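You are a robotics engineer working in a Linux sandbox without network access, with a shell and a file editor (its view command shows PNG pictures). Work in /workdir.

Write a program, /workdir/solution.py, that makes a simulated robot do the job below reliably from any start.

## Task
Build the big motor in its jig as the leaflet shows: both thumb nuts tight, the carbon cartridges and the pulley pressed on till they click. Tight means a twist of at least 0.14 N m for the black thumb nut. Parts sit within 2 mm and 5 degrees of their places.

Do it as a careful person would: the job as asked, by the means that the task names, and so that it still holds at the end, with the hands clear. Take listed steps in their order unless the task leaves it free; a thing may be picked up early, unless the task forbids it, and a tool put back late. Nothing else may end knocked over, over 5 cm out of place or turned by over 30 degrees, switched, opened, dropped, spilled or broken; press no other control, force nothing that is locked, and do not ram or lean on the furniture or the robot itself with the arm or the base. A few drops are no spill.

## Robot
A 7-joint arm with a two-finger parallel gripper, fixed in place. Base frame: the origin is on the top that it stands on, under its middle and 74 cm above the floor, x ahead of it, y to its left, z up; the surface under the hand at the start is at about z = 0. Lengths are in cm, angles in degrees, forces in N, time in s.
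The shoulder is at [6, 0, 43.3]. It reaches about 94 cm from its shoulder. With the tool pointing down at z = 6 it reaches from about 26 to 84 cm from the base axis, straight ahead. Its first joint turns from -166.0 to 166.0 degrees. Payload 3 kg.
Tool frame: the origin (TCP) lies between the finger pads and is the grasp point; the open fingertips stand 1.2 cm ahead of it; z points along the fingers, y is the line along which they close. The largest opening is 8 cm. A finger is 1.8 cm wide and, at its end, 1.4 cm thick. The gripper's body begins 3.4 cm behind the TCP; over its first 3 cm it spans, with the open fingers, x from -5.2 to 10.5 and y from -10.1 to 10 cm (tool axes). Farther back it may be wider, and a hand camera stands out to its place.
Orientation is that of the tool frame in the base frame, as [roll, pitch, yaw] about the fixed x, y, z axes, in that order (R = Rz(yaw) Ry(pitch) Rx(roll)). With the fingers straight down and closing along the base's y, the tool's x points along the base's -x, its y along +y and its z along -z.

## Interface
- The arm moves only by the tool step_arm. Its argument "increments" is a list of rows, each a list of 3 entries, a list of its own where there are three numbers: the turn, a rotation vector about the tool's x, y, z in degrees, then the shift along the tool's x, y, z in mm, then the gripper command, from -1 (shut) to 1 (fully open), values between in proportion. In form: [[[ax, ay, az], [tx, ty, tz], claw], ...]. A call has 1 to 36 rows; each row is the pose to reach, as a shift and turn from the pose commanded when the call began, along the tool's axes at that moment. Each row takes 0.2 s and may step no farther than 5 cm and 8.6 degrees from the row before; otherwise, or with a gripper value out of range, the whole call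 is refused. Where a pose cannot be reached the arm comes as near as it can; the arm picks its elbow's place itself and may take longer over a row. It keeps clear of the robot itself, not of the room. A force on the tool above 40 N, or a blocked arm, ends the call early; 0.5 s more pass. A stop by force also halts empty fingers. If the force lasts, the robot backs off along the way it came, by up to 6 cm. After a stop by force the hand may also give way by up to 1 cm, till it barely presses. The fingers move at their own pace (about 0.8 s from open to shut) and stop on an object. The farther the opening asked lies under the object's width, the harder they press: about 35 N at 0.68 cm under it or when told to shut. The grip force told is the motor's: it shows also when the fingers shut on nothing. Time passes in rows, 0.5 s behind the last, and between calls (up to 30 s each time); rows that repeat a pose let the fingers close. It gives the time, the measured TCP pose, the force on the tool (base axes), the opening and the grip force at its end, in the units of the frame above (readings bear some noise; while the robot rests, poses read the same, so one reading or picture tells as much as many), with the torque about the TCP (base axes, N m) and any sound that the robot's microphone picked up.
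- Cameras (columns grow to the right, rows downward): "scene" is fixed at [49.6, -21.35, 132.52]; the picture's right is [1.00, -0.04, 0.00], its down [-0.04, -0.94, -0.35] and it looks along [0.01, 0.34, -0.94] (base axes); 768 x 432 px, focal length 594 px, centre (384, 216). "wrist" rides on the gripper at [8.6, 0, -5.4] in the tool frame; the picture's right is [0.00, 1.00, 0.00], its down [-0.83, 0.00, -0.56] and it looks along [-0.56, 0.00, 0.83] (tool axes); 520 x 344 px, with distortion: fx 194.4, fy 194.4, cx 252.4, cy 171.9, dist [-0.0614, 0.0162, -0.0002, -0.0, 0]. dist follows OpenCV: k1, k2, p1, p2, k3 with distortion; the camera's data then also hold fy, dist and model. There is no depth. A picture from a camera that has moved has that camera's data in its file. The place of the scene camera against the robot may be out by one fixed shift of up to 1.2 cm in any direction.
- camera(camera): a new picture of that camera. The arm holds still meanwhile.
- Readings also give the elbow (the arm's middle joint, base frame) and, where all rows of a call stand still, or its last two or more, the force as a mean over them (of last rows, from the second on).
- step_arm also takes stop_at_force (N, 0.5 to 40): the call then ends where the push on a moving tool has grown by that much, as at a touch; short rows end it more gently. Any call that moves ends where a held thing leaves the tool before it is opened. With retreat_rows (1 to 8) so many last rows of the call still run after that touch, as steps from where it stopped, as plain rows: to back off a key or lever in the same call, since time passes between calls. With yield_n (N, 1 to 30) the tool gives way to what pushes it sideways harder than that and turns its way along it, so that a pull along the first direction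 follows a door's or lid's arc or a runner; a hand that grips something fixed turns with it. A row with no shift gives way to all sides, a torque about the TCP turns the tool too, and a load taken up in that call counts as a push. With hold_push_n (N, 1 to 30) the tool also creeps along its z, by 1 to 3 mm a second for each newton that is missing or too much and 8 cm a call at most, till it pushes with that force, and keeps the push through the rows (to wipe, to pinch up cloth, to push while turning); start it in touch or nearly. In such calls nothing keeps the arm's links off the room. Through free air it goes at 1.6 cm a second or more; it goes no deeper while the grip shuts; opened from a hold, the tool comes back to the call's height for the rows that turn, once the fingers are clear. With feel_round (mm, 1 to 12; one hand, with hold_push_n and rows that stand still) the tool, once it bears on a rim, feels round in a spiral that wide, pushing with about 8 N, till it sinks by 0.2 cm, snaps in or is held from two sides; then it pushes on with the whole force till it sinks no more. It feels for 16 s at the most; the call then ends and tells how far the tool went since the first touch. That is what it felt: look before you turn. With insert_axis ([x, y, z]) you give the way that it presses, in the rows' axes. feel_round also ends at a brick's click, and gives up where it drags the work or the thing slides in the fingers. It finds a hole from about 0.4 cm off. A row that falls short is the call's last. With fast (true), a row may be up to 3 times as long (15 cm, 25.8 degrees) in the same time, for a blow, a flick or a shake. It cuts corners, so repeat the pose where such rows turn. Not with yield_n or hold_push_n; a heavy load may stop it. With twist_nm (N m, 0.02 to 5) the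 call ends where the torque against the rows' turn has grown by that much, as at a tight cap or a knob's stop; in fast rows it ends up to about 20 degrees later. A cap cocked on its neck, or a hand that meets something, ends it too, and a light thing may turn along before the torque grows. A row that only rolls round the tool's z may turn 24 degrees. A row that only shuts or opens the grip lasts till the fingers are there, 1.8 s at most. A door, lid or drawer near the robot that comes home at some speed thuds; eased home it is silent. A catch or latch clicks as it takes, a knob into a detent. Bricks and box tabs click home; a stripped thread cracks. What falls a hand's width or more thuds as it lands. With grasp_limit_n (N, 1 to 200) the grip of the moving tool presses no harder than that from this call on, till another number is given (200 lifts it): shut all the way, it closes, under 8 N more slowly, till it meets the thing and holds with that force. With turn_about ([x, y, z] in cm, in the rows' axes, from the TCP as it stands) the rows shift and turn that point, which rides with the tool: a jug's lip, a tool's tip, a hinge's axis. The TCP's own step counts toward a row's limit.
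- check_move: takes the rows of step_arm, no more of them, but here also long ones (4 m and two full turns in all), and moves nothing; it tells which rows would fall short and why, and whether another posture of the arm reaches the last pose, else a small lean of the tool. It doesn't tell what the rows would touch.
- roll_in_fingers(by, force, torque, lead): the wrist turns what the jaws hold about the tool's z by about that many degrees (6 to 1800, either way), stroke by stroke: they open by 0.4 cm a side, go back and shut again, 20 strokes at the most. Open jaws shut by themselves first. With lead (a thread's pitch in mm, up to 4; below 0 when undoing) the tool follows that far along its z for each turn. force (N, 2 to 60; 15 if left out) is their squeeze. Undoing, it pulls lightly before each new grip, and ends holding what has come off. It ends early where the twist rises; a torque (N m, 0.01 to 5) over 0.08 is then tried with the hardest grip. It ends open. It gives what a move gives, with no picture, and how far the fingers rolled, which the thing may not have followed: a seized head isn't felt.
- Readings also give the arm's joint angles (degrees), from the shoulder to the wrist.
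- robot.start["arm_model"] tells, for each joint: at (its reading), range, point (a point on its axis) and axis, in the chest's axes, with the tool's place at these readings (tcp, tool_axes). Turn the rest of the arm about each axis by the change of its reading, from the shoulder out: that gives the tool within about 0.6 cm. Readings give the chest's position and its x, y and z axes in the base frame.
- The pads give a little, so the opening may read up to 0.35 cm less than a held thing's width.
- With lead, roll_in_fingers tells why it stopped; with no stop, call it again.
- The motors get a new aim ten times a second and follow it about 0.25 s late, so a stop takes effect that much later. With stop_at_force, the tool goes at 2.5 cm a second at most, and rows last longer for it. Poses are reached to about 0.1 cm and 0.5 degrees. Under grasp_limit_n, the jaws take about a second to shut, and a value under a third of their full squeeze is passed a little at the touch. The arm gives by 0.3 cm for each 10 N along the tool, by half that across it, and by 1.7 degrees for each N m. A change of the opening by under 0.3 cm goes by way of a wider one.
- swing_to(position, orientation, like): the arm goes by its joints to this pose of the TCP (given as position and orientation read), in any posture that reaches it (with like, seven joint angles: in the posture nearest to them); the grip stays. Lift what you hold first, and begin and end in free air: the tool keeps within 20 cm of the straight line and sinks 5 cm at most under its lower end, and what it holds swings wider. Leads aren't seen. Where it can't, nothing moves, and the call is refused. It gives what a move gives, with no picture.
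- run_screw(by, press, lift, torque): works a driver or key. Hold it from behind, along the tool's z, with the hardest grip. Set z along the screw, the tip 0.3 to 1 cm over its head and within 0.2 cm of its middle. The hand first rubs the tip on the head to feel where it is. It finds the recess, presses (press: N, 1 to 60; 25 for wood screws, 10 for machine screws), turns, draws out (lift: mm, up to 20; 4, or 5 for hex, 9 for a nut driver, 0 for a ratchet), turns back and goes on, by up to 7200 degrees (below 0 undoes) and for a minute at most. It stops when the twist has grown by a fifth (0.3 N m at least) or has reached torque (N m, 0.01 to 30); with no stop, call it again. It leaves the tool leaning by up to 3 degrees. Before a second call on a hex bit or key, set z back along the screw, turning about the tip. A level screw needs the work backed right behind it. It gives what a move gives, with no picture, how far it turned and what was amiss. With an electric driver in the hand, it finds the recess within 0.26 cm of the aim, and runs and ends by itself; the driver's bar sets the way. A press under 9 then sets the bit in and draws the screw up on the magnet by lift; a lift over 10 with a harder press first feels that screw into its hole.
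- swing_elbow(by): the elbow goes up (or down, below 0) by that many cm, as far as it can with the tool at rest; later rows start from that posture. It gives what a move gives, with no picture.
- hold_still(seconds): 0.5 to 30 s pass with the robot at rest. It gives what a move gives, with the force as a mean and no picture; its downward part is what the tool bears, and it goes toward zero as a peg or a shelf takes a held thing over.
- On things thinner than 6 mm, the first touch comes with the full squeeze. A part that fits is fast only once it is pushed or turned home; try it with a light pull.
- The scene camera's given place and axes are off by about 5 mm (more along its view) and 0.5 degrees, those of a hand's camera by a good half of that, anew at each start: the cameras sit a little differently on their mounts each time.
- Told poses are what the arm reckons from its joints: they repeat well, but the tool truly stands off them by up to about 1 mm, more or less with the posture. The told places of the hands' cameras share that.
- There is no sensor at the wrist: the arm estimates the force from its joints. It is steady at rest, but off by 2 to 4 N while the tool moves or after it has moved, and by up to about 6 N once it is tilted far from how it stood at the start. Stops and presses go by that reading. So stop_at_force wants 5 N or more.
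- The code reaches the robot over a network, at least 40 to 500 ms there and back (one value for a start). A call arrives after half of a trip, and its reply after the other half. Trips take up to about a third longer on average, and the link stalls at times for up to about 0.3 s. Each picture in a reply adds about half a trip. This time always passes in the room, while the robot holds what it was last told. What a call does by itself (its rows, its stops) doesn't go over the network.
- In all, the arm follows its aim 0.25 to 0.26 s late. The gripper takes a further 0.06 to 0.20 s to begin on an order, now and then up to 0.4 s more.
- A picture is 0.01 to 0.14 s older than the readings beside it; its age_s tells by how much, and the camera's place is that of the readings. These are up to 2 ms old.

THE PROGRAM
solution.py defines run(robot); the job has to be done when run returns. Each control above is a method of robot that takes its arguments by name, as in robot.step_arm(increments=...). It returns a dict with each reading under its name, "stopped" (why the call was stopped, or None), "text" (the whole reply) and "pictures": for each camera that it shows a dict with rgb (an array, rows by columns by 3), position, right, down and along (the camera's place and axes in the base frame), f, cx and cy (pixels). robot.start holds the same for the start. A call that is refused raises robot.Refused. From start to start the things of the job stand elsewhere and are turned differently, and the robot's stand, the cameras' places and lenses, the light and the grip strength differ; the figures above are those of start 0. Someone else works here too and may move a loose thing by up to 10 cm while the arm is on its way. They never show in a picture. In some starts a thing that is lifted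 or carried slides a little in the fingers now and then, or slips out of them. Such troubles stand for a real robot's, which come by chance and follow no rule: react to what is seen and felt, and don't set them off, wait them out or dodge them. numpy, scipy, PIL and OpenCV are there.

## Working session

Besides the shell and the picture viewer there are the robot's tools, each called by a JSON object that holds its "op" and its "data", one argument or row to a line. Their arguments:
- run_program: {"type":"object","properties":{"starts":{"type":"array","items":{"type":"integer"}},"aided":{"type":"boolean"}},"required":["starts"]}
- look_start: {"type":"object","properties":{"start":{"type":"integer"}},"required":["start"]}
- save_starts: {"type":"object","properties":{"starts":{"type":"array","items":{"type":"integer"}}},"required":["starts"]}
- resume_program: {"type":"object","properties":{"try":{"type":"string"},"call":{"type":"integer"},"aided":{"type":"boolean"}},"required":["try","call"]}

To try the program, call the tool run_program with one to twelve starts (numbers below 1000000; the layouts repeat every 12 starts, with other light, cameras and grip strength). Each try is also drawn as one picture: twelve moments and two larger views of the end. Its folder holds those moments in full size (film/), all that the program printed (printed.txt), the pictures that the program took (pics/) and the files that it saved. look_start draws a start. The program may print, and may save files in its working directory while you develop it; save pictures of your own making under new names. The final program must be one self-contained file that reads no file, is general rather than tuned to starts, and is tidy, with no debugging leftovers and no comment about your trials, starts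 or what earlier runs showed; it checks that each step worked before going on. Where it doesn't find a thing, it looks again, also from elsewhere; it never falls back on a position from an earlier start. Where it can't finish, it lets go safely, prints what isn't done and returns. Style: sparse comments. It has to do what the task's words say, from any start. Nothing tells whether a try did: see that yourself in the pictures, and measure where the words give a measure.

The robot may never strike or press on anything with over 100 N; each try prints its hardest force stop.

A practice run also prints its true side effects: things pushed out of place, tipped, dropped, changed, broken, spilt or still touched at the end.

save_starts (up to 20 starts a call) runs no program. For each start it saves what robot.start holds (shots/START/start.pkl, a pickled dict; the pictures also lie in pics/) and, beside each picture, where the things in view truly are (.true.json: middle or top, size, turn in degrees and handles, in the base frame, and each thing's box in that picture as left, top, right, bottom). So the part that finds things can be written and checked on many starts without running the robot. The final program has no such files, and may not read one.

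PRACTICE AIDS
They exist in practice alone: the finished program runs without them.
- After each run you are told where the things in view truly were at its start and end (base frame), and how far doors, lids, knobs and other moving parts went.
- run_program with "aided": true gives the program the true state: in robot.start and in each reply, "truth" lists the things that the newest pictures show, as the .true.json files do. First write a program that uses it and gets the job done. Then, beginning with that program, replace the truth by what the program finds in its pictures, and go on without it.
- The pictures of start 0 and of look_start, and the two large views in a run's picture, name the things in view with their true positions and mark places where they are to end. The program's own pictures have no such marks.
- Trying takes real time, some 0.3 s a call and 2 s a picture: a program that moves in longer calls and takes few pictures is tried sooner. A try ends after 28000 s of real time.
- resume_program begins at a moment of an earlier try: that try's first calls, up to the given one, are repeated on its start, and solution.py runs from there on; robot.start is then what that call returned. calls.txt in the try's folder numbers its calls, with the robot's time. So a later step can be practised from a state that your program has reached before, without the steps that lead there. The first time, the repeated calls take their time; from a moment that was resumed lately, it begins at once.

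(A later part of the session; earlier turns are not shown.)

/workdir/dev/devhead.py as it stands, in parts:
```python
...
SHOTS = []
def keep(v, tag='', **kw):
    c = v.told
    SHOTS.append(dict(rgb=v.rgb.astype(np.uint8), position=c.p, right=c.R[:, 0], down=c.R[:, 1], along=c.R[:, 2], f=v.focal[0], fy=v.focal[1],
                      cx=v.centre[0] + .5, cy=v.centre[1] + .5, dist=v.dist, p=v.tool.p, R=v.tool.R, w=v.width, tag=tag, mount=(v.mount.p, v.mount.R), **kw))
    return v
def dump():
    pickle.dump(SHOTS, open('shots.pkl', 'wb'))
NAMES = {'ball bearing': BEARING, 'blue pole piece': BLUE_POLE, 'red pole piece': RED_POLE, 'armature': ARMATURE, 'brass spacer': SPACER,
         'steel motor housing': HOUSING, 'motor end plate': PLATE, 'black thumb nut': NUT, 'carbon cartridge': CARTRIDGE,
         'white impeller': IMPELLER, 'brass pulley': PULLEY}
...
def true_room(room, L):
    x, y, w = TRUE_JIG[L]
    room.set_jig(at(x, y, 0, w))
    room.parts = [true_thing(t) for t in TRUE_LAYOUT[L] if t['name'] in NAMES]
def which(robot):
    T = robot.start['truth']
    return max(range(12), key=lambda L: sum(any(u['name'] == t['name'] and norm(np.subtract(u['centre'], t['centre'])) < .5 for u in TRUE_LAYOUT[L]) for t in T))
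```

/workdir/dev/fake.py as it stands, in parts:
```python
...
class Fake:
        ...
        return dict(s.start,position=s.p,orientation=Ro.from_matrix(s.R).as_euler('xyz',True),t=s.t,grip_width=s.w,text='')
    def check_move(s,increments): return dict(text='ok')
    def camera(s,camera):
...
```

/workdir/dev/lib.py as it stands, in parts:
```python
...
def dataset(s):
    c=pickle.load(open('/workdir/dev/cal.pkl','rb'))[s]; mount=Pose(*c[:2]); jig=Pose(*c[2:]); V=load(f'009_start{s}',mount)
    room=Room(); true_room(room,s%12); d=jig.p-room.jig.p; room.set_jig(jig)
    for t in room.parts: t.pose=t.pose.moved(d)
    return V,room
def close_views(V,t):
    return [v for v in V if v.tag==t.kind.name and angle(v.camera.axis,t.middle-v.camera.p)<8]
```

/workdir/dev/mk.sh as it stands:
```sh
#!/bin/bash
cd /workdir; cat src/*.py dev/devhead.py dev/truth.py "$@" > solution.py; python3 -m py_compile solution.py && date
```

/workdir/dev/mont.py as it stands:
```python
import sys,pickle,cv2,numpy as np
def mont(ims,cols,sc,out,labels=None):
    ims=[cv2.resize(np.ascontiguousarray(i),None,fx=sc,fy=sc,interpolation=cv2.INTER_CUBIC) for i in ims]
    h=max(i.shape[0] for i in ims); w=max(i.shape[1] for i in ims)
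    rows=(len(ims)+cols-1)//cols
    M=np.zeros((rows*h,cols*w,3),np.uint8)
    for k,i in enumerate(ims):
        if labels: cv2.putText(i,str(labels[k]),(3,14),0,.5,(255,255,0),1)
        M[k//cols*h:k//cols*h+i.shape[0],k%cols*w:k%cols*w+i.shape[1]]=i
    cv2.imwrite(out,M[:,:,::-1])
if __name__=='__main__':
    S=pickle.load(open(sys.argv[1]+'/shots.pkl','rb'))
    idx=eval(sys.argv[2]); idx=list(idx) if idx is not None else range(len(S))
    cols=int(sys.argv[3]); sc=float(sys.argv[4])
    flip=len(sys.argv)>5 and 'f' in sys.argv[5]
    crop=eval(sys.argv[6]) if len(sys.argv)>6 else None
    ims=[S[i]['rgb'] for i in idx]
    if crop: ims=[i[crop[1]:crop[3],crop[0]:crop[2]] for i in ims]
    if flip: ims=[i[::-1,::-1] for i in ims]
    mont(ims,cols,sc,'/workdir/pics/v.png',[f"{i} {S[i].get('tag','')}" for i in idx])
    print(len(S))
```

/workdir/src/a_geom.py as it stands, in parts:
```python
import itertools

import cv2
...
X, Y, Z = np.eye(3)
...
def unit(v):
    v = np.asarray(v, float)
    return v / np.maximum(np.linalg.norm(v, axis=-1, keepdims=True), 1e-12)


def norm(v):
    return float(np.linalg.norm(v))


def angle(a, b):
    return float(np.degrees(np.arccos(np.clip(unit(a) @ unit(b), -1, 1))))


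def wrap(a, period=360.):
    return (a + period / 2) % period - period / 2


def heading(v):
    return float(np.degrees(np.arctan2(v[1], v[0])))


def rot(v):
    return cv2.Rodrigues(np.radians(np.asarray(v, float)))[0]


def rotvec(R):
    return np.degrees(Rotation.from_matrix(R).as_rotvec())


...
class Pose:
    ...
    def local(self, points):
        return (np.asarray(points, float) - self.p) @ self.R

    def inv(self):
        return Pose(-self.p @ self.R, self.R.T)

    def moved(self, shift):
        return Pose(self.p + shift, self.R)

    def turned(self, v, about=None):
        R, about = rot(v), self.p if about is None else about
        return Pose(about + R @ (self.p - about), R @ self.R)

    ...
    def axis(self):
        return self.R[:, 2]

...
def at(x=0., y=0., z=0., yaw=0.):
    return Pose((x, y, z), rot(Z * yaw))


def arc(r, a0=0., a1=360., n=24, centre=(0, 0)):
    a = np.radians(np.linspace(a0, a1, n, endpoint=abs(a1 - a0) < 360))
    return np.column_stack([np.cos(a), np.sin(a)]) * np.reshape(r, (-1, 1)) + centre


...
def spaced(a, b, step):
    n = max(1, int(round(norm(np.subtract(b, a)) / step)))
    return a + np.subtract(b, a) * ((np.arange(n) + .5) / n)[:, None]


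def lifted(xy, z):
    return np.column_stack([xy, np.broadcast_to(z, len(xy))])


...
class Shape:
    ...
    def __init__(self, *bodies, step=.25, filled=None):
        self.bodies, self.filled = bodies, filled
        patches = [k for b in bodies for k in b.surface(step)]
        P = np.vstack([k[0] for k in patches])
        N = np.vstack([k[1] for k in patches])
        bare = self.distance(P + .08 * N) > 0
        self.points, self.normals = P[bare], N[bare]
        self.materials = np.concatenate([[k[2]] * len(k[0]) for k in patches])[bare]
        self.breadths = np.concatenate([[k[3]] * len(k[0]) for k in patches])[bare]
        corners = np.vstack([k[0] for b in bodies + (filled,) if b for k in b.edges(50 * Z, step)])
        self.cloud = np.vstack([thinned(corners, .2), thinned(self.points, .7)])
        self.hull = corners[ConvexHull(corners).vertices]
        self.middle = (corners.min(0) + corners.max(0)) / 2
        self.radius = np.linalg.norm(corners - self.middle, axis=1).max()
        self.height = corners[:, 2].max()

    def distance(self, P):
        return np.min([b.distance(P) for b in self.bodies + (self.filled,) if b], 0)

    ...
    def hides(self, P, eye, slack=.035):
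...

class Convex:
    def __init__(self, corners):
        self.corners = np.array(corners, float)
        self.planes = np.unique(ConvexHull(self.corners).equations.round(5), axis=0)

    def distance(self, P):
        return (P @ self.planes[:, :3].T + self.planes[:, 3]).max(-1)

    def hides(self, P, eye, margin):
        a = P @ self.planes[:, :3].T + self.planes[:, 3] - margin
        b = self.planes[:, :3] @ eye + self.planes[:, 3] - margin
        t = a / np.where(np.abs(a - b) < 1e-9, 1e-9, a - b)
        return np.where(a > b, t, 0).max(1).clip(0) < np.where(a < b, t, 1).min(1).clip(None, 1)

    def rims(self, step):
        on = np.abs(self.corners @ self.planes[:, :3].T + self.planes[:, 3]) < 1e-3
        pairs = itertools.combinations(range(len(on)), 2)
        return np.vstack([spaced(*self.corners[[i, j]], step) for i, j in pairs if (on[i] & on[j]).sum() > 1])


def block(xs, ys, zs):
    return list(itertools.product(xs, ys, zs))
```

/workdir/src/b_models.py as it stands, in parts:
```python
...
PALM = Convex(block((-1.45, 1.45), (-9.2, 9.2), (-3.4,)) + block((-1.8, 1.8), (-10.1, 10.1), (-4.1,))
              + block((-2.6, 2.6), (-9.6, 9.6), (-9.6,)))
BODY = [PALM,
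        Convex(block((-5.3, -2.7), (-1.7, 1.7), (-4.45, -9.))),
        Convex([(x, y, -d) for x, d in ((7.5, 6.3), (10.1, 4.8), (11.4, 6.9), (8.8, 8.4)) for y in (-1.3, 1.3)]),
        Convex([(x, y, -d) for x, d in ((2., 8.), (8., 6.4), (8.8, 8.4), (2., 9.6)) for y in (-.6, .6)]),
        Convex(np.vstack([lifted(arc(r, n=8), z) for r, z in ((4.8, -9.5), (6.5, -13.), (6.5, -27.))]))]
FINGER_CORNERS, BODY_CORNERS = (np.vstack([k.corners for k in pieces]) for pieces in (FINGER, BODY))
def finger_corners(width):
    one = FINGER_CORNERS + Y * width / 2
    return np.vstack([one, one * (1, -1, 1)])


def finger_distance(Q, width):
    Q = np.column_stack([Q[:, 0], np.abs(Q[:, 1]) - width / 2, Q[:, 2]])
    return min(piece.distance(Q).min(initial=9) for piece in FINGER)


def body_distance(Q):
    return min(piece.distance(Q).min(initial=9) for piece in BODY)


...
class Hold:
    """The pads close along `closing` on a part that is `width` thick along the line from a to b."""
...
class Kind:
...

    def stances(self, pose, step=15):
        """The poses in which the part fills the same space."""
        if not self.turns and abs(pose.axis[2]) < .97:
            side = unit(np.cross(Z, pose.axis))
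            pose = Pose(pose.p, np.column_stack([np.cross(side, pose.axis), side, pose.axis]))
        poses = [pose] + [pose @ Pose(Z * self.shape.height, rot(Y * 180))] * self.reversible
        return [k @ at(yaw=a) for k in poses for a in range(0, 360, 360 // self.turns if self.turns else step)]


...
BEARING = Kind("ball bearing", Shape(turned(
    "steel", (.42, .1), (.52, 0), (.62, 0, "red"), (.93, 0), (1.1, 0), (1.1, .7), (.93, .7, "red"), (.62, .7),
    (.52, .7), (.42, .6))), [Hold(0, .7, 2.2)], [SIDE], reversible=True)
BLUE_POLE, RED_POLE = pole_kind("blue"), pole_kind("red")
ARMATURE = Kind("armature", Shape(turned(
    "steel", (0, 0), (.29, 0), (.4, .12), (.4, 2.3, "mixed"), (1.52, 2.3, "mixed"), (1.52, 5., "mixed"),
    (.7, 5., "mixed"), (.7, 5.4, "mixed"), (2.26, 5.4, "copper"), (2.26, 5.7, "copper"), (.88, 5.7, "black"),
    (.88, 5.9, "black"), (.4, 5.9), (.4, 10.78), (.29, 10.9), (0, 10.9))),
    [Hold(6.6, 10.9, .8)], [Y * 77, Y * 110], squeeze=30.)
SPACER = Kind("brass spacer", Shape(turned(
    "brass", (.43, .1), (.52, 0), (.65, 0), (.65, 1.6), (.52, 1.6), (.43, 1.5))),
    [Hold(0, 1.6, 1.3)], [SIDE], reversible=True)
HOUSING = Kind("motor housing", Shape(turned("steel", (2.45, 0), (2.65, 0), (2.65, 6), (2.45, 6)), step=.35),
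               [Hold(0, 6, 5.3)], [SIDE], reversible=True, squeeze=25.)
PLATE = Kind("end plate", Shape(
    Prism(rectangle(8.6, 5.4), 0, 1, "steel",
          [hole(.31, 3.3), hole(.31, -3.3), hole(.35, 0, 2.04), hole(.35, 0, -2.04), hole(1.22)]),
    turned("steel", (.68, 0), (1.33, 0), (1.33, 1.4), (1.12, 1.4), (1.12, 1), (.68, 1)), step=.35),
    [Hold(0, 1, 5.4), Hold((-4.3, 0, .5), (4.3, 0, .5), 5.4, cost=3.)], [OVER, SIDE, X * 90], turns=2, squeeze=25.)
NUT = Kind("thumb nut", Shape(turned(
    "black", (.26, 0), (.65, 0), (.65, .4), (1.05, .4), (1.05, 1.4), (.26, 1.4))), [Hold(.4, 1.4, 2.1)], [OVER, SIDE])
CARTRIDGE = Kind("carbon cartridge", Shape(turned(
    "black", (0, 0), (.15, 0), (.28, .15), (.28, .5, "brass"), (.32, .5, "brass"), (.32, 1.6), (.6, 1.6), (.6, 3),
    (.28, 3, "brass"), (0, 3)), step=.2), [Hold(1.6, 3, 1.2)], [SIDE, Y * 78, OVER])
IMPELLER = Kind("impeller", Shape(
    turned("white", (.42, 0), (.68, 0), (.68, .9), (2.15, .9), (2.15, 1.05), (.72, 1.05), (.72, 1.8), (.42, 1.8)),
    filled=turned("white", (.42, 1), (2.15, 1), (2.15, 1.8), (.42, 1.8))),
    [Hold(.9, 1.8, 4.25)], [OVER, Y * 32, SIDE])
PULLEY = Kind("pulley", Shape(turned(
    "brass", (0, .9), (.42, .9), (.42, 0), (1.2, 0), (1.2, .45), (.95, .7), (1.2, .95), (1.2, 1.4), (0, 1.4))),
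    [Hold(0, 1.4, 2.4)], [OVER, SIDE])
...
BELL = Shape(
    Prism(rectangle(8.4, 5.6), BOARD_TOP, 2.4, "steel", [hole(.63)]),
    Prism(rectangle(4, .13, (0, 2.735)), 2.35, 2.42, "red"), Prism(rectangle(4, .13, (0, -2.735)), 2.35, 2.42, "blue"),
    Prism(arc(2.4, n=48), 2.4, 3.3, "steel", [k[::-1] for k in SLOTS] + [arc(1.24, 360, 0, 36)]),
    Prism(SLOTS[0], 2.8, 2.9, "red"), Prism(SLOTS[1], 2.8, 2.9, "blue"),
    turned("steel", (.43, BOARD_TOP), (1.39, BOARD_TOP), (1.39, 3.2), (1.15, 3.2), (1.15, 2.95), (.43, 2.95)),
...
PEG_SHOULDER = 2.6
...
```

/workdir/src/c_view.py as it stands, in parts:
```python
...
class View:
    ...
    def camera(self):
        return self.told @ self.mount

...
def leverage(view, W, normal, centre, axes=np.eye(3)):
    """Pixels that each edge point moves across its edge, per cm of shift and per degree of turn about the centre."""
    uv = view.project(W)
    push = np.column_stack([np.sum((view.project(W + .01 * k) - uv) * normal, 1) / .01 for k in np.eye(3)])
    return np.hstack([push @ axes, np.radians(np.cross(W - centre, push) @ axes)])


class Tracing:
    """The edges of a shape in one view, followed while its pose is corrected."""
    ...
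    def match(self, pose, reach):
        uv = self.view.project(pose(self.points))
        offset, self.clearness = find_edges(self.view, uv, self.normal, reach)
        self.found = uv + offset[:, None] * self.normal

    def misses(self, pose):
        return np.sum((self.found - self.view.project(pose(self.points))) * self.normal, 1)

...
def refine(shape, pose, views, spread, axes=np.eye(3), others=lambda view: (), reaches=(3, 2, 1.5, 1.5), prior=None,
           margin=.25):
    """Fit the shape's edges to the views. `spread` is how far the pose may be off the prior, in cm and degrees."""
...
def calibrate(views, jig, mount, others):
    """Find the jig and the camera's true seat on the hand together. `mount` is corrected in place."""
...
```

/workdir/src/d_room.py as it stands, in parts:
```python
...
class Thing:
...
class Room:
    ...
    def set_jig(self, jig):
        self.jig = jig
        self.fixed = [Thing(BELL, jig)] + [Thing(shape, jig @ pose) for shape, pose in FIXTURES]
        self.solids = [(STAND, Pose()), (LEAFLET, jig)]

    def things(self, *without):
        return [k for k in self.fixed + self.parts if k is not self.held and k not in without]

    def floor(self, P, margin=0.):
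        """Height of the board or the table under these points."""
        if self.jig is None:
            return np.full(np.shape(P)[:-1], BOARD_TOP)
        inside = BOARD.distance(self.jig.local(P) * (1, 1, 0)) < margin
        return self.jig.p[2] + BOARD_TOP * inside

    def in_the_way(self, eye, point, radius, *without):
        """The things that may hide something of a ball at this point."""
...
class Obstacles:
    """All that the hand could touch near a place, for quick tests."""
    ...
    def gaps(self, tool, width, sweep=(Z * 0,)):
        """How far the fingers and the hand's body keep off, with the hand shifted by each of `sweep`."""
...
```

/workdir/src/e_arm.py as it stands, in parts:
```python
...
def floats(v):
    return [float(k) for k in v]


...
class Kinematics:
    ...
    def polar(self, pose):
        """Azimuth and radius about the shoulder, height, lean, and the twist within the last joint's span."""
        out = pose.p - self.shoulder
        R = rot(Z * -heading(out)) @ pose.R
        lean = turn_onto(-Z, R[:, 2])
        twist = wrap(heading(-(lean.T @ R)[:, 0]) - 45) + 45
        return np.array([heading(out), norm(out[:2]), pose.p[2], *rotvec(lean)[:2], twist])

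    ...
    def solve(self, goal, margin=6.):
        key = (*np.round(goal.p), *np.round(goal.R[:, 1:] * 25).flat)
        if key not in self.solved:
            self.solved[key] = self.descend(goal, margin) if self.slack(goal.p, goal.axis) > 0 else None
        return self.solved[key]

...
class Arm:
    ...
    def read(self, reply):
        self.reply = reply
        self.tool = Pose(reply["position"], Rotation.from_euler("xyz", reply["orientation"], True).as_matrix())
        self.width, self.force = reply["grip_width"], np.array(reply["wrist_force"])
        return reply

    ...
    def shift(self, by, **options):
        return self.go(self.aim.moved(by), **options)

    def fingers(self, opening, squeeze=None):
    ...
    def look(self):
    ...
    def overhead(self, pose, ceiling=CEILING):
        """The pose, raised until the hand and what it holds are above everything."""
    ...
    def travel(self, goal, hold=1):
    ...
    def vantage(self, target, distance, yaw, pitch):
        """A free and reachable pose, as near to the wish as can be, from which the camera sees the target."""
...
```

View /workdir/pics/v.png

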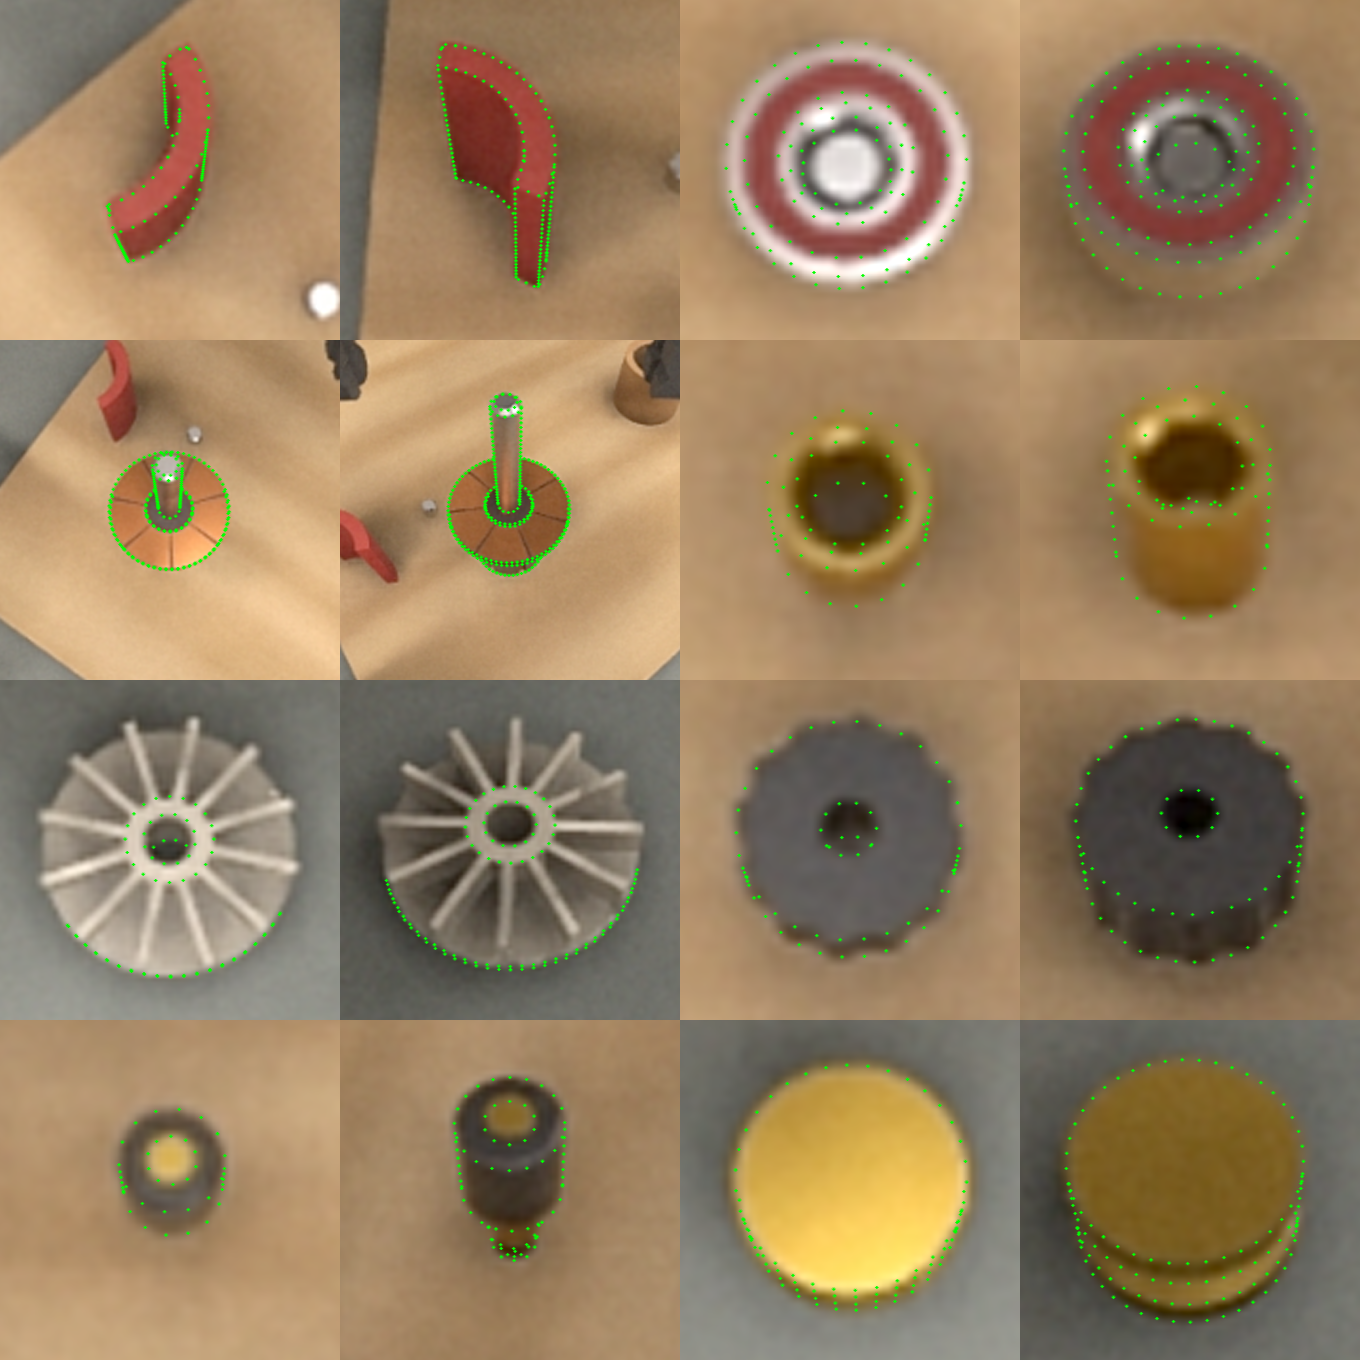

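```bash
cd /workdir/dev; python3 - <<'E'
s=open('../src/a_geom.py').read()
s=s.replace("for b in self.bodies + (self.filled,) if b], 0)","for b in self.bodies], 0)")
s=s.replace("self.bodies, self.filled = bodies, filled","self.bodies = bodies")
open('../src/a_geom.py','w').write(s)
s=open('../src/b_models.py').read()
s=s.replace("(1.2, 0), (1.2, .45), (.95, .7), (1.2, .95), (1.2, 1.4)","(1.2, 0), (1.2, .3), (.95, .7), (1.2, 1.1), (1.2, 1.4)")
open('../src/b_models.py','w').write(s)
E
cat > v4.py <<'E'
from lib import *
from collections import defaultdict
acc=defaultdict(list)
for s in range(36,48):
    V,room=dataset(s)
    for t in room.parts:
        if t.pose.axis[2]<.999 or not isinstance(t.shape.bodies[-1],Lathe): continue
        W=close_views(V,t); oth=lambda v: room.in_the_way(v.camera.p,t.middle,t.shape.radius,t)
        if len(W)<2: continue
        z0=PEG_SHOULDER+room.jig.p[2] if t.kind is BEARING else room.floor(t.pose.p,.3)
        t.pose.p[2]=z0
        p=refine(t.shape,t.pose,W,[.5,.5,.01,.01,.01,3],others=oth,reaches=(4,3,2,1.5,1.5))
        for v in W:
            k=Tracing(v,t.shape,p,oth(v)); k.match(p,2); m=k.misses(p); P=k.points; r=np.hypot(P[:,0],P[:,1])
            push=leverage(v,p(P),k.normal,p.p,p.R)[:,:3]; A=np.column_stack([np.sum(push[:,:2]*P[:,:2],1)/r,push[:,2]])
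            for i,(rr,zz) in enumerate(t.shape.bodies[-1].rz):
                on=(abs(r-rr)<1e-3)&(abs(P[:,2]-zz)<1e-3)
                if on.any(): acc[t.kind.name,rr,zz].append(np.column_stack([A[on],m[on],k.clearness[on]]))
            for rr in set(r.round(2)):
                on=(abs(r-rr)<.006)&(np.abs(P[:,2,None]-t.shape.bodies[-1].rz[:,1]).min(1)>1e-3)
                if on.any() and t.kind is not PLATE: acc[t.kind.name,rr,-1].append(np.column_stack([A[on]*[1,0],m[on],k.clearness[on]]))
last=None
for key in sorted(acc):
    D=np.vstack(acc[key]); x=np.zeros(2)
    if len(D)<60: continue
    for _ in range(8):
        w=D[:,3]/(1+((D[:,2]-D[:,:2]@x)/.6)**2)**2; x=np.linalg.solve(D[:,:2].T@(D[:,:2]*w[:,None])+100*np.eye(2),D[:,:2].T@(w*D[:,2]))
    if key[0]!=last: print('\n'+key[0],end=': '); last=key[0]
    print(f"({key[1]:.2f},{key[2]:.1f}) {x[0]:+.2f} {x[1]:+.2f} w{w.mean():.1f}",end=' | ')
E
python3 v4.py
```

```text
armature: (0.29,10.9) -0.01 +0.10 w0.3 | (0.40,-1.0) +0.01 +0.00 w0.5 | (0.40,5.9) +0.01 -0.01 w0.4 | (0.40,10.8) -0.01 +0.06 w0.4 | (0.88,5.7) +0.00 +0.07 w0.8 | (0.88,5.9) +0.00 -0.10 w0.8 | (1.52,2.3) -0.02 +0.00 w0.6 | (2.26,-1.0) -0.00 +0.00 w0.8 | (2.26,5.4) +0.01 +0.11 w0.6 | (2.26,5.7) +0.00 +0.02 w0.7 | 
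ball bearing: (0.42,0.1) +0.01 -0.05 w0.3 | (0.42,0.6) +0.02 -0.06 w0.5 | (0.52,0.7) -0.00 +0.10 w0.4 | (0.62,0.7) -0.01 -0.02 w0.5 | (0.93,0.7) +0.01 +0.05 w0.6 | (1.10,-1.0) +0.02 +0.00 w0.4 | (1.10,0.0) -0.02 -0.01 w0.4 | (1.10,0.7) +0.02 -0.01 w0.4 | 
brass spacer: (0.43,0.1) -0.01 -0.03 w0.3 | (0.43,1.5) -0.01 -0.03 w0.6 | (0.52,1.6) -0.06 -0.00 w0.4 | (0.65,-1.0) -0.02 +0.00 w0.4 | (0.65,0.0) -0.03 +0.03 w0.6 | (0.65,1.6) +0.00 -0.05 w0.4 | 
carbon cartridge: (0.28,0.1) -0.01 +0.02 w0.8 | (0.28,0.5) +0.05 -0.11 w0.4 | (0.28,3.0) -0.02 +0.08 w0.8 | (0.32,-1.0) -0.01 +0.00 w0.7 | (0.32,0.5) -0.02 -0.19 w0.6 | (0.60,-1.0) -0.02 +0.00 w0.8 | (0.60,1.6) -0.04 -0.02 w0.7 | (0.60,3.0) -0.00 -0.07 w0.6 | 
end plate: (0.68,0.0) +0.05 +0.02 w0.4 | (0.68,1.0) -0.01 +0.03 w0.7 | (1.12,1.0) -0.04 +0.08 w0.6 | (1.12,1.4) -0.03 -0.00 w0.5 | (1.33,1.4) -0.04 -0.05 w0.3 | 
impeller: (0.42,0.0) -0.02 +0.02 w0.4 | (0.42,1.8) -0.03 -0.00 w0.7 | (0.72,-1.0) -0.01 +0.00 w0.6 | (0.72,1.1) -0.06 +0.03 w0.3 | (0.72,1.8) -0.00 -0.00 w0.7 | (2.15,0.9) -0.01 +0.14 w0.7 | (2.15,1.1) -0.01 +0.02 w0.5 | 
motor housing: (2.45,0.0) -0.02 +0.07 w0.7 | (2.45,6.0) -0.01 -0.04 w0.6 | (2.65,-1.0) -0.01 +0.00 w0.5 | (2.65,0.0) -0.02 -0.06 w0.3 | (2.65,6.0) +0.00 +0.03 w0.5 | 
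pulley: (1.20,-1.0) -0.01 +0.00 w0.7 | (1.20,0.0) -0.01 -0.01 w0.4 | (1.20,0.3) -0.02 +0.09 w0.5 | (1.20,1.1) -0.00 -0.04 w0.6 | (1.20,1.4) +0.01 +0.05 w0.7 | 
thumb nut: (0.26,0.0) +0.02 -0.00 w0.3 | (0.26,1.4) -0.01 +0.04 w0.7 | (1.05,-1.0) +0.03 +0.00 w0.6 | (1.05,0.4) +0.02 +0.04 w0.6 | (1.05,1.4) +0.02 +0.02 w0.5 | 
```

```bash
cd /workdir && python3 - <<'E'
s=open('src/b_models.py').read()
s=s.replace('''(.7, 5., "mixed"), (.7, 5.4, "mixed"), (2.26, 5.4, "copper"), (2.26, 5.7, "copper"), (.88, 5.7, "black"),
    (.88, 5.9, "black"), (.4, 5.9), (.4, 10.78), (.29, 10.9), (0, 10.9))),''','''(.7, 5., "mixed"), (.7, 5.45, "mixed"), (2.26, 5.45, "copper"), (2.26, 5.73, "copper"), (.88, 5.75, "black"),
    (.4, 5.76), (.4, 10.8), (.29, 10.92), (0, 10.92))),''')
s=s.replace('''"brass", (.43, .1), (.52, 0), (.65, 0), (.65, 1.6), (.52, 1.6), (.43, 1.5))),
    [Hold(0, 1.6, 1.3)]''','''"brass", (.44, 0), (.64, 0), (.64, 1.6), (.44, 1.6))),
    [Hold(0, 1.6, 1.28)]''')
s=s.replace("(1.05, .4), (1.05, 1.4), (.26, 1.4))), [Hold(.4, 1.4, 2.1)]","(1.07, .4), (1.07, 1.4), (.26, 1.4))), [Hold(.4, 1.4, 2.14)]")
s=s.replace("(.68, .9), (2.15, .9), (2.15, 1.05), (.72, 1.05), (.72, 1.8), (.42, 1.8))","(.68, .92), (2.14, .92), (2.14, 1.07), (.72, 1.07), (.72, 1.8), (.4, 1.8))").replace('turned("white", (.42, 0), (.68, 0)','turned("white", (.4, 0), (.68, 0)')
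s=s.replace('''    def stances(self, pose, step=15):''','''    def stances(self, pose, step=15, flips=True):''').replace("* self.reversible\n","* (self.reversible and flips)\n")
open('src/b_models.py','w').write(s)
s=open('src/a_geom.py').read()
s=s.replace("import itertools\n","import functools\nimport itertools\n")
s=s.replace('''class Convex:''','''class Group:
    """Shapes at fixed places, to be fitted as one."""

    def __init__(self, members, middle):
        self.members, self.middle = members, middle

    def edges(self, eye, step):
        found = []
        for shape, pose in self.members:
            P, T = shape.edges(pose.local(eye), step)
            P, T = pose(P), T @ pose.R.T
            for other, place in self.members:
                if place is not pose:
                    bare = ~other.hides(place.local(P), place.local(eye))
                    P, T = P[bare], T[bare]
            found.append((P, T))
        return [np.vstack(k) for k in zip(*found)]


class Convex:''')
open('src/a_geom.py','w').write(s)
E
cat > src/f_plan.py <<'E'


# ---------------------------------------------------------------- choosing grasps

class Grasp:
    """`pose` is the tool in the part's frame; `overlap` is the length of the line of contact."""

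    def __init__(self, pose, hold, overlap):
        self.pose, self.hold, self.overlap = pose, hold, overlap
        self.cost = hold.cost + 3 * max(0., 1.1 - overlap) + .3 * (1.8 - min(overlap, 1.8))


@functools.cache
def grasps(kind):
    found = []
    for hold in kind.holds:
        length, along, line = norm(hold.b - hold.a), unit(hold.b - hold.a), spaced(hold.a, hold.b, .04)
        depths = [k for k in (-.4, -.3, -.2, -.1, .05, .2, .35, .5, .7, 1., 1.4, 1.9, 2.5, 3.2) if k <= length / 2 + .01]
        for closing, pitch in itertools.product([hold.closing, -hold.closing][:1 + bool(kind.turns)], range(0, 360, 6)):
            axis = rot(closing * pitch) @ -along
            R = np.column_stack([np.cross(closing, axis), closing, axis])
            for s in depths + [length - k for k in depths]:
                pose = Pose(hold.a + s * along - .5 * axis, R)
                Q = pose.local(line)
                overlap = length * np.mean((np.abs(Q[:, 0]) < .85) & (Q[:, 2] > -.55) & (Q[:, 2] < 1.2))
                if overlap > (.27 if pitch % 180 == 0 else .45):
                    found.append(Grasp(pose, hold, overlap))
    return found


class Stance:
    """A part's pose with the hand on it: how wide the fingers open and which way the hand comes and goes."""

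    def __init__(self, pose, grasp, opening, way, cost):
        self.pose, self.grasp, self.opening, self.way, self.cost = pose, grasp, opening, way, cost

    @property
    def tool(self):
        return self.pose @ self.grasp.pose


class Site:
    """The ways in which the hand could be on a part that stands in one of these poses."""
    SWEEP = np.array([.5, 1.1, 1.8, 2.7, 3.8, 5., 6.5, 8.5])[:, None]

    def __init__(self, arm, thing, poses, lean=66., twists=(-105, 195), plays=(1., .6), upward=False):
        self.arm, self.thing, self.poses = arm, thing, poses
        self.lean, self.twists, self.plays, self.upward = lean, twists, plays, upward
        self.obstacles = Obstacles(arm.room, poses[0](thing.shape.middle), without=[thing])

    def bounds(self, choices):
        """A quick lower bound on the cost of each grasp in each pose."""
        kinematics = self.arm.kinematics
        R = np.einsum("sij,gjk->gsik", [k.R for k in self.poses], [g.pose.R for g in choices])
        p = np.stack([k([g.pose.p for g in choices]) for k in self.poses], 1)
        lean, out = np.degrees(np.arccos(np.clip(-R[..., 2, 2], -1, 1))), p - kinematics.shoulder
        twist = wrap(np.degrees(np.arctan2(R[..., 1, 1], R[..., 0, 1]) - np.arctan2(out[..., 1], out[..., 0])) - 135) + 45
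        slack = np.minimum(kinematics.slack(p, R[..., 2]), kinematics.slack(p + 4 * Z, R[..., 2]))
        fine = ((lean <= self.lean) & (np.abs(R[..., 2, 1]) < .45) & (slack > .1)
                & (twist > self.twists[0]) & (twist < self.twists[1]))
        corners = p[fine][:, None] + np.einsum("nij,cj->nci", R[fine], np.vstack([finger_corners(2), BODY_CORNERS[:48]]))
        fine[fine] = (corners[..., 2] - self.arm.room.floor(corners, -1.5)).min(1) > .1
        cost = lean / 25 + (lean / 30) ** 2 + 8 * R[..., 2, 1] ** 2 + ((twist - 45) / 170) ** 2 + .4 * (1.5 - slack).clip(0)
        return np.where(fine, cost, np.inf)

    def rate(self, pose, grasp, base):
        tool, best = pose @ grasp.pose, None
        own = grasp.pose.local(self.thing.shape.cloud)
        for extra, play in enumerate(self.plays):
            opening = min(8., grasp.hold.width + play)
            ground = self.obstacles.ground(tool, opening)
            tips, body = self.obstacles.gaps(tool, opening)
            if ground < .12 or body < .2 or body_distance(own) < .2:
                return None
            for way in [Z, -tool.axis][:1 + (tool.axis[2] > -.97 and not self.upward)] * (tips > .07):
                Q = (own - (self.SWEEP * way @ tool.R)[:, None]).reshape(-1, 3)
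                swept = self.obstacles.gaps(tool, opening, self.SWEEP * way)
                near, bulk = min(tips, swept[0]), min(body, swept[1], body_distance(Q))
                cost = (base + .5 * extra + .3 * (way is not Z) + 4 * max(0., .5 - near) + 2.5 * max(0., 1 - bulk)
                        + 4 * max(0., .25 - ground))
                if near > .07 and bulk > .2 and finger_distance(Q, opening) > .1 and (not best or cost < best.cost):
                    best = Stance(pose, grasp, opening, way, cost)
            if best and best.cost < base + .5:
                break
        return best

    def best(self, grasp, bounds, limit):
        best = None
        for k in np.argsort(bounds):
            if bounds[k] >= limit:
                break
            stance = self.rate(self.poses[k], grasp, bounds[k])
            if stance and stance.cost < limit and self.arm.kinematics.solve(stance.tool) is not None:
                best, limit = stance, stance.cost - .2
        return best


def choose(here, there, limit=25.):
    """The best grasp that works at both sites, as a pair of stances."""
    choices = grasps(here.thing.kind)
    first, second = here.bounds(choices), there.bounds(choices)
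    least, best = np.array([g.cost for g in choices]) + first.min(1) + second.min(1), None
    for k in np.argsort(least):
        if least[k] >= limit:
            break
        grasp = choices[k]
        end = there.best(grasp, second[k], limit - grasp.cost - first[k].min())
        begin = end and here.best(grasp, first[k], limit - grasp.cost - end.cost)
        if begin:
            best, limit = (begin, end), .85 * (grasp.cost + begin.cost + end.cost) - .2
    return best
E
cd dev; cat > p1.py <<'E'
from lib import *
from fake import Fake
import time
SEATS=[(BEARING,at(z=2.95)),(BLUE_POLE,at(z=2.9,yaw=180)),(RED_POLE,at(z=2.9)),(ARMATURE,at(z=1.8)),(SPACER,at(z=7.56)),(HOUSING,at(z=2.4+.55)),(PLATE,at(z=8.4)),(BEARING,at(z=9.4)),
 (NUT,at(-3.3,0,9.4)),(NUT,at(3.3,0,9.4)),(CARTRIDGE,at(0,2.04,7.8)),(CARTRIDGE,at(0,-2.04,7.8)),(IMPELLER,at(z=10.1)),(PULLEY,at(z=11.9))]
for s in eval(sys.argv[1]):
    V,room=dataset(s); arm=Arm(Fake(s%12),room); print('---',s)
    for t in room.parts:
        t.pose.p[2]+=(PEG_SHOULDER+room.jig.p[2] if t.kind is BEARING else room.floor(t.middle,.3))-t.pose(t.shape.hull)[:,2].min()
    for kind,seat in SEATS:
        t=[k for k in room.parts if k.kind is kind and not k.fitted][0]; t0=time.time(); goal=room.jig@seat
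        r=choose(Site(arm,t,kind.stances(t.pose)),Site(arm,t,kind.stances(goal,flips=False),plays=(.7,),upward=True))
        f=lambda k:f"lean{angle(k.tool.axis,-Z):.0f} tw{arm.kinematics.polar(k.tool)[5]:.0f} c{k.cost:.1f} op{k.opening-k.grasp.hold.width:.1f}"
        print(f"{kind.name[:12]:12} {time.time()-t0:.1f}s",r and f"ov{r[0].grasp.overlap:.2f} w{r[0].grasp.hold.width} | {f(r[0])} | {f(r[1])} psi{wrap(heading(r[1].tool.R[:,1])-90-room.jig.yaw):.0f}")
        t.pose=goal.moved(-.55*Z*(kind is HOUSING)); t.fitted=True
E
python3 p1.py "[43,39]"
```

```text
--- 43Traceback (most recent call last):
  File "/workdir/dev/p1.py", line 12, in <module>
    r=choose(Site(arm,t,kind.stances(t.pose)),Site(arm,t,kind.stances(goal,flips=False),plays=(.7,),upward=True))
  File "/workdir/src/f_plan.py", line 107, in choose
    end = there.best(grasp, second[k], limit - grasp.cost - first[k].min())
  File "/workdir/src/f_plan.py", line 92, in best
    stance = self.rate(self.poses[k], grasp, bounds[k])
  File "/workdir/src/f_plan.py", line 75, in rate
    for way in [Z, -tool.axis][:1 + (tool.axis[2] > -.97 and not self.upward)] * (tips > .07):
               ~~~~~~~~~~~~~~~~~~~~~~~~~~~~~~~~~~~~~~~~~~~~~~~~~~~~~~~~~~~~~~~~^~~~~~~~~~~~~~
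TypeError: can't multiply sequence by non-int of type 'numpy.bool'
```

```bash
cd /workdir && python3 - <<'E'
s=open('src/f_plan.py').read()
s=s.replace('''            for way in [Z, -tool.axis][:1 + (tool.axis[2] > -.97 and not self.upward)] * (tips > .07):
''','''            if tips < .07:
                continue
            for way in [Z] if self.upward or tool.axis[2] < -.97 else [Z, -tool.axis]:
''')
open('src/f_plan.py','w').write(s)
E
cd dev; python3 p1.py "[43,39]"
```

```text
--- 43
ball bearing 4.2s None
blue pole pi 0.4s ov1.20 w0.77 | lean0 tw108 c0.1 op1.0 | lean0 tw152 c0.5 op0.7 psi180
red pole pie 0.4s ov1.68 w0.77 | lean0 tw27 c0.0 op1.0 | lean0 tw124 c0.4 op0.7 psi155
armature     0.4s ov1.79 w0.8 | lean6 tw18 c0.3 op1.0 | lean6 tw46 c0.3 op0.7 psi75
brass spacer 1.1s ov0.76 w1.28 | lean0 tw114 c0.2 op1.0 | lean0 tw16 c1.8 op0.7 psi45
motor housin 3.0s ov0.60 w5.3 | lean0 tw46 c0.0 op1.0 | lean0 tw31 c2.0 op0.7 psi60
end plate    0.4s ov0.76 w5.4 | lean0 tw94 c0.4 op1.0 | lean0 tw-29 c1.8 op0.7 psi0
ball bearing 0.8s ov0.58 w2.2 | lean0 tw10 c0.0 op1.0 | lean0 tw31 c1.6 op0.7 psi60
thumb nut    0.3s ov1.00 w2.14 | lean0 tw45 c0.0 op1.0 | lean0 tw-1 c0.7 op0.7 psi30
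thumb nut    0.3s ov1.00 w2.14 | lean0 tw39 c0.0 op1.0 | lean0 tw2 c0.7 op0.7 psi30
carbon cartr 1.1s ov0.92 w1.2 | lean6 tw-9 c0.4 op1.0 | lean6 tw59 c1.5 op0.7 psi90
carbon cartr 0.3s ov1.08 w1.2 | lean18 tw-1 c1.7 op1.0 | lean18 tw63 c2.7 op0.7 psi90
impeller     0.3s ov0.90 w4.25 | lean0 tw43 c0.0 op1.0 | lean0 tw16 c0.6 op0.7 psi45
pulley       0.3s ov1.04 w2.4 | lean0 tw49 c0.0 op1.0 | lean0 tw46 c0.6 op0.7 psi75
--- 39
ball bearing 4.0s None
blue pole pi 0.2s ov1.20 w0.77 | lean0 tw13 c0.0 op1.0 | lean0 tw158 c0.6 op0.7 psi180
red pole pie 0.2s ov1.20 w0.77 | lean0 tw134 c0.3 op1.0 | lean0 tw-26 c0.3 op0.7 psi0
armature     0.3s ov1.75 w0.8 | lean0 tw48 c0.0 op1.0 | lean0 tw51 c0.0 op0.7 psi75
brass spacer 1.6s None
motor housin 3.1s ov0.60 w5.3 | lean0 tw52 c0.0 op1.0 | lean0 tw36 c2.0 op0.7 psi60
end plate    0.4s ov0.64 w5.4 | lean18 tw19 c1.8 op1.0 | lean18 tw-24 c2.3 op0.7 psi0
ball bearing 0.8s ov0.58 w2.2 | lean0 tw14 c0.0 op1.0 | lean0 tw36 c1.6 op0.7 psi60
thumb nut    0.3s ov1.00 w2.14 | lean0 tw71 c0.0 op1.0 | lean0 tw4 c0.7 op0.7 psi30
thumb nut    0.4s ov1.00 w2.14 | lean12 tw4 c1.1 op1.0 | lean12 tw22 c2.0 op0.7 psi45
carbon cartr 2.2s ov1.08 w1.2 | lean18 tw61 c1.4 op1.0 | lean18 tw64 c2.5 op0.7 psi90
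carbon cartr 0.5s ov1.20 w1.2 | lean0 tw49 c0.3 op1.0 | lean0 tw68 c1.3 op0.7 psi90
impeller     0.1s ov0.90 w4.25 | lean24 tw9 c2.1 op1.0 | lean24 tw21 c1.6 op0.7 psi45
pulley       0.3s ov1.04 w2.4 | lean0 tw48 c0.0 op1.0 | lean0 tw51 c0.6 op0.7 psi75
```

```bash
cd /workdir && python3 - <<'E'
s=open('src/b_models.py').read()
s=s.replace('''              + block((-2.6, 2.6), (-9.6, 9.6), (-9.6,)))
BODY = [PALM,
        Convex(block((-5.3, -2.7), (-1.7, 1.7), (-4.45, -9.))),''','''              + block((-2.2, 2.2), (-9.6, 9.6), (-9.6,)))
BODY = [PALM,
        Convex(block((-5.3, -2.9), (-1.62, 1.62), (-4.45, -9.))),''')
s=s.replace('''        Convex(np.vstack([lifted(arc(r, n=8), z)''','''        Convex(block((-2.6, 2.6), (-9.6, 9.6), (-7.5, -9.6))),
        Convex(np.vstack([lifted(arc(r, n=8), z)''')
s=s.replace("def stances(self, pose, step=15, flips=True)","def stances(self, pose, step=10, flips=True)")
open('src/b_models.py','w').write(s)
E
cat > dev/e7.py <<'E'
import os
def note(*a):
    print(*[np.round(k,2) if isinstance(k,(float,np.ndarray,np.floating)) else k for k in a],file=open('log.txt','a'))
STEPS=[(BEARING,at(z=2.95),3.3,.15),(BLUE_POLE,at(z=2.9,yaw=180),3.3,0),(RED_POLE,at(z=2.9),3.3,0),(ARMATURE,at(z=1.8),5.,0),(SPACER,at(z=7.56),12.7,0),(HOUSING,at(z=2.4),7.6,.55),(PLATE,at(z=8.4),10.6,0),(BEARING,at(z=9.4),12.7,0),
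 (NUT,at(-3.3,0,9.4),10.6,0),(NUT,at(3.3,0,9.4),10.6,0),(CARTRIDGE,at(0,2.04,7.8),9.4,0),(CARTRIDGE,at(0,-2.04,7.8),9.4,0),(IMPELLER,at(z=10.1),12.7,0),(PULLEY,at(z=11.9),12.7,0)]
class B:
    def __init__(s,robot):
        s.robot=robot; s.room=Room(); s.arm=Arm(robot,s.room)
    def save(s,name):
        pickle.dump(dict(mount=(s.arm.mount.p,s.arm.mount.R),jig=(s.room.jig.p,s.room.jig.R),aim=(s.arm.aim.p,s.arm.aim.R),opening=s.arm.opening,
            parts=[(t.kind.name,t.pose.p,t.pose.R,t.fitted) for t in s.room.parts]),open(name+'.pkl','wb'))
    def others(s,t): return lambda v: s.room.in_the_way(v.camera.p,t.middle,t.shape.radius,t)
    def see(s,p,d,yaw,pitch,tag):
        g=s.arm.vantage(p,d,yaw,pitch); s.arm.travel(g); return keep(s.arm.look(),tag)
    def setup(s):
        room,a=s.room,s.arm; true_room(room,which(s.robot)); J=room.jig; az=a.kinematics.polar(J)[0]
        V=[s.see(J([0,0,4]),d,az+yaw,pitch,'bell') for yaw,pitch,d in ((150,25,18),(100,0,15),(50,30,20),(0,5,17),(-50,25,17),(-90,0,15))]
        jig,q=calibrate(V,J,a.mount,s.others(room.fixed[0])); room.set_jig(jig); note('jig',jig.p-J.p,q,a.mount.p)
        for t in room.parts:
            t.pose=t.pose.moved(jig.p-J.p); t.pose.p[2]+=(PEG_SHOULDER+jig.p[2] if t.kind is BEARING else room.floor(t.middle,.3))-t.pose(t.shape.hull)[:,2].min()
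    def pick(s,t,st):
        a,room=s.arm,s.room; t.pose=st.pose; yaw=heading(st.tool.R[:,1])-90
        a.opening=8; v1=s.see(t.middle,16,yaw+(60 if a.kinematics.polar(st.tool)[5]<45 else -60),20,t.kind.name+' far')
        a.opening=min(8,st.opening+1.5)
        rise=max(2.5,t.pose(t.shape.hull)[:,2].max()-st.tool.p[2]+2.)
        a.travel(st.tool.moved(st.way*rise/st.way[2])); v2=keep(a.look(),t.kind.name+' hover')
        p=refine(t.shape,t.pose,[v1,v2],[.5,.5,.04,.2,.2,4],others=s.others(t),reaches=(4,3,2,1.5,1.5))
        p2=refine(t.shape,p,[v2],[.07,.07,.02,.1,.1,1],others=s.others(t),reaches=(2,1.5,1.5))
        note(' pick',p.p-t.pose.p,p2.p-p.p,'ov',st.grasp.overlap,'lean',angle(st.tool.axis,-Z))
        t.pose=st.pose=p2; a.opening=st.opening
        a.go(st.tool.moved(st.way*rise/st.way[2]),hold=2); r=a.go(st.tool,step=.5,stop_at_force=8,hold=1); e0=a.tool.p-st.tool.p
        a.fingers(0,t.kind.squeeze); note(' grip',r and r[:30],e0,a.tool.p-st.tool.p,a.width,a.reply['gripper_force'],a.force)
        room.held=t; a.in_hand=a.tool.inv()@t.pose
        a.shift(st.way*rise/st.way[2],step=1.5); 
        a.go(a.overhead(a.aim),hold=1); s.inhand(keep(a.look(),t.kind.name+' up'))
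    def inhand(s,v):
        a,t=s.arm,s.room.held; p0=a.tool@a.in_hand
        p=refine(t.shape,p0,[v],[.1,.04,.06,.6,2,1],axes=a.tool.R,reaches=(4,3,2,1.5,1.5),margin=.12)
        note(' inhand',(p(t.shape.middle)-p0(t.shape.middle))@a.tool.R,rotvec(p.R@p0.R.T)@a.tool.R,a.width); a.in_hand=a.tool.inv()@p
        SHOTS[-1]['fit']=[(t.kind.name,p.p,p.R)]
    def anchor(s,v):
        room=s.room; J=room.jig; t=room.held
        g=Group([(BELL,Pose())]+[(k.shape,J.inv()@k.pose) for k in room.parts if k.fitted],np.array([0,0,6.]))
        oth=[Thing(t.shape,s.arm.tool@s.arm.in_hand),room.fixed[1]] if t else [room.fixed[1]]
        p=refine(g,J,[v],[.08,.08,.04,.05,.05,.3],others=lambda v:oth,reaches=(2.5,2,1.5))
        note(' anchor',(p.p-J.p)@s.arm.tool.R,p.yaw-J.yaw); SHOTS[-1]['jig']=(p.p,p.R); return p
    def align(s,step):
        kind,seat,entry,short=step; a,room=s.arm,s.room
        t=min([k for k in room.parts if k.kind is kind and not k.fitted],key=lambda k:norm(k.pose.p-room.jig.p)); goal=room.jig@seat
        note(kind.name,'t',a.reply['t'],'calls',s.robot.n)
        st,en=choose(Site(a,t,kind.stances(t.pose)),Site(a,t,kind.stances(goal.moved(Z*short),flips=False),plays=(.7,),upward=True,lean=66 if kind is not NUT else 1))
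        s.pick(t,st)
        local=room.jig.inv()@en.pose.moved(-Z*short); up=entry-seat.p[2]
        tool=lambda J,z:(J@local).moved(Z*z)@a.in_hand.inv()
        a.travel(tool(room.jig,up+.8)); v=keep(a.look(),kind.name+' over'); s.inhand(v); J=s.anchor(v)
        if kind in (SPACER,):
            arm_=[k for k in room.parts if k.kind is ARMATURE][0]; p0=J@room.jig.inv()@arm_.pose
            p=refine(arm_.shape,p0,[v],[.08,.08,.03,1,1,.1],others=lambda v:[Thing(t.shape,a.tool@a.in_hand)]+room.things(arm_)[:1]); d=(p(Z*10.9)-p0(Z*10.9))*[1,1,0]; note(' shaft',d); J=J.moved(d)
        a.go(tool(J,up+.25),step=.5,hold=1); note(' servo',a.tool.p-a.aim.p,rotvec(a.tool.R@a.aim.R.T))
        return t,en,(lambda z:tool(J,z)),J,local
    def state(s,tag,r,J):
        a=s.arm; p=J.inv()@a.tool@a.in_hand; note(' ',tag,r and r[:40],'at',p.p,'aimz',(J.inv()@a.aim@a.in_hand).p[2],'F',a.force,'T',np.array(a.reply['ft_torque']),[k for k in a.reply['text'].split('\n') if 'sound' in k or 'click' in k]); return p.p[2]
    def release(s,t,en,seat):
        a,room=s.arm,s.room; a.fingers(en.opening); a.go(a.aim,hold=1); room.held=None; t.fitted=True; t.pose=room.jig@seat
        a.shift(Z*2.5,step=1); a.opening=5; a.go(a.overhead(a.aim),hold=1); v=keep(a.look(),t.kind.name+' done'); s.truth(t)
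    def truth(s,t):
        r=s.arm.read(s.robot.hold_still(seconds=.5))
        for u in r.get('truth',[]):
            if NAMES.get(u['name']) is t.kind and norm((u['centre']-s.room.jig.p)[:2])<5: note('  TRUE',u['centre'],u['yaw'],u['tilt'],u['foot_top_z'])
class Count:
    def __init__(s,r): s.r=r; s.n=0; s.start=r.start; s.Refused=r.Refused
    def __getattr__(s,k):
        def f(**kw): s.n+=1; return getattr(s.r,k)(**kw)
        return f
def run(robot):
    try: go(Count(robot))
    except Exception: traceback.print_exc()
    finally: dump()
def go(robot):
    b=B(robot); b.setup(); a=b.arm
    for i,step in enumerate(STEPS[:8]):
        b.save(f'state{i}')
        t,en,tool,J,local=b.align(step)
        r=a.go(tool(step[3]-.4*(step[3]<.5)),step=.2,stop_at_force=7); z=b.state('down',r,J)
        if z>step[1].p[2]+step[3]+.25:
            r=a.go(a.aim,hold=3,hold_push_n=10,feel_round=3,insert_axis=floats(-Z@a.aim.R)); note(a.reply['text'][-300:]); z=b.state('feel',r,J)
            r=a.shift(Z*(step[1].p[2]+step[3]-z-.3),step=.2,stop_at_force=7); z=b.state('down',r,J)
        b.release(t,en,step[1])
    b.save('state8'); note('end',robot.n)
E
dev/mk.sh dev/e7.py; sed -i 's/    def check_move/    def hold_still(s,seconds): return s.step_arm([[[0,0,0],[0,0,0],s.w\/4-1]])\n    def check_move/' dev/fake.py; rm -f /tmp/log.txt; python3 dev/fake.py "[7]" 2>&1 | tail -5; tail -3 /tmp/log.txt
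```

```text
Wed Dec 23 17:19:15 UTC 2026
 servo [-0. -0.  0.] [-0.  0. -0.]
  down None at [0. 0. 9.] aimz 9.0 F [0. 0. 0.] T [0. 0. 0.] []
end 186
```

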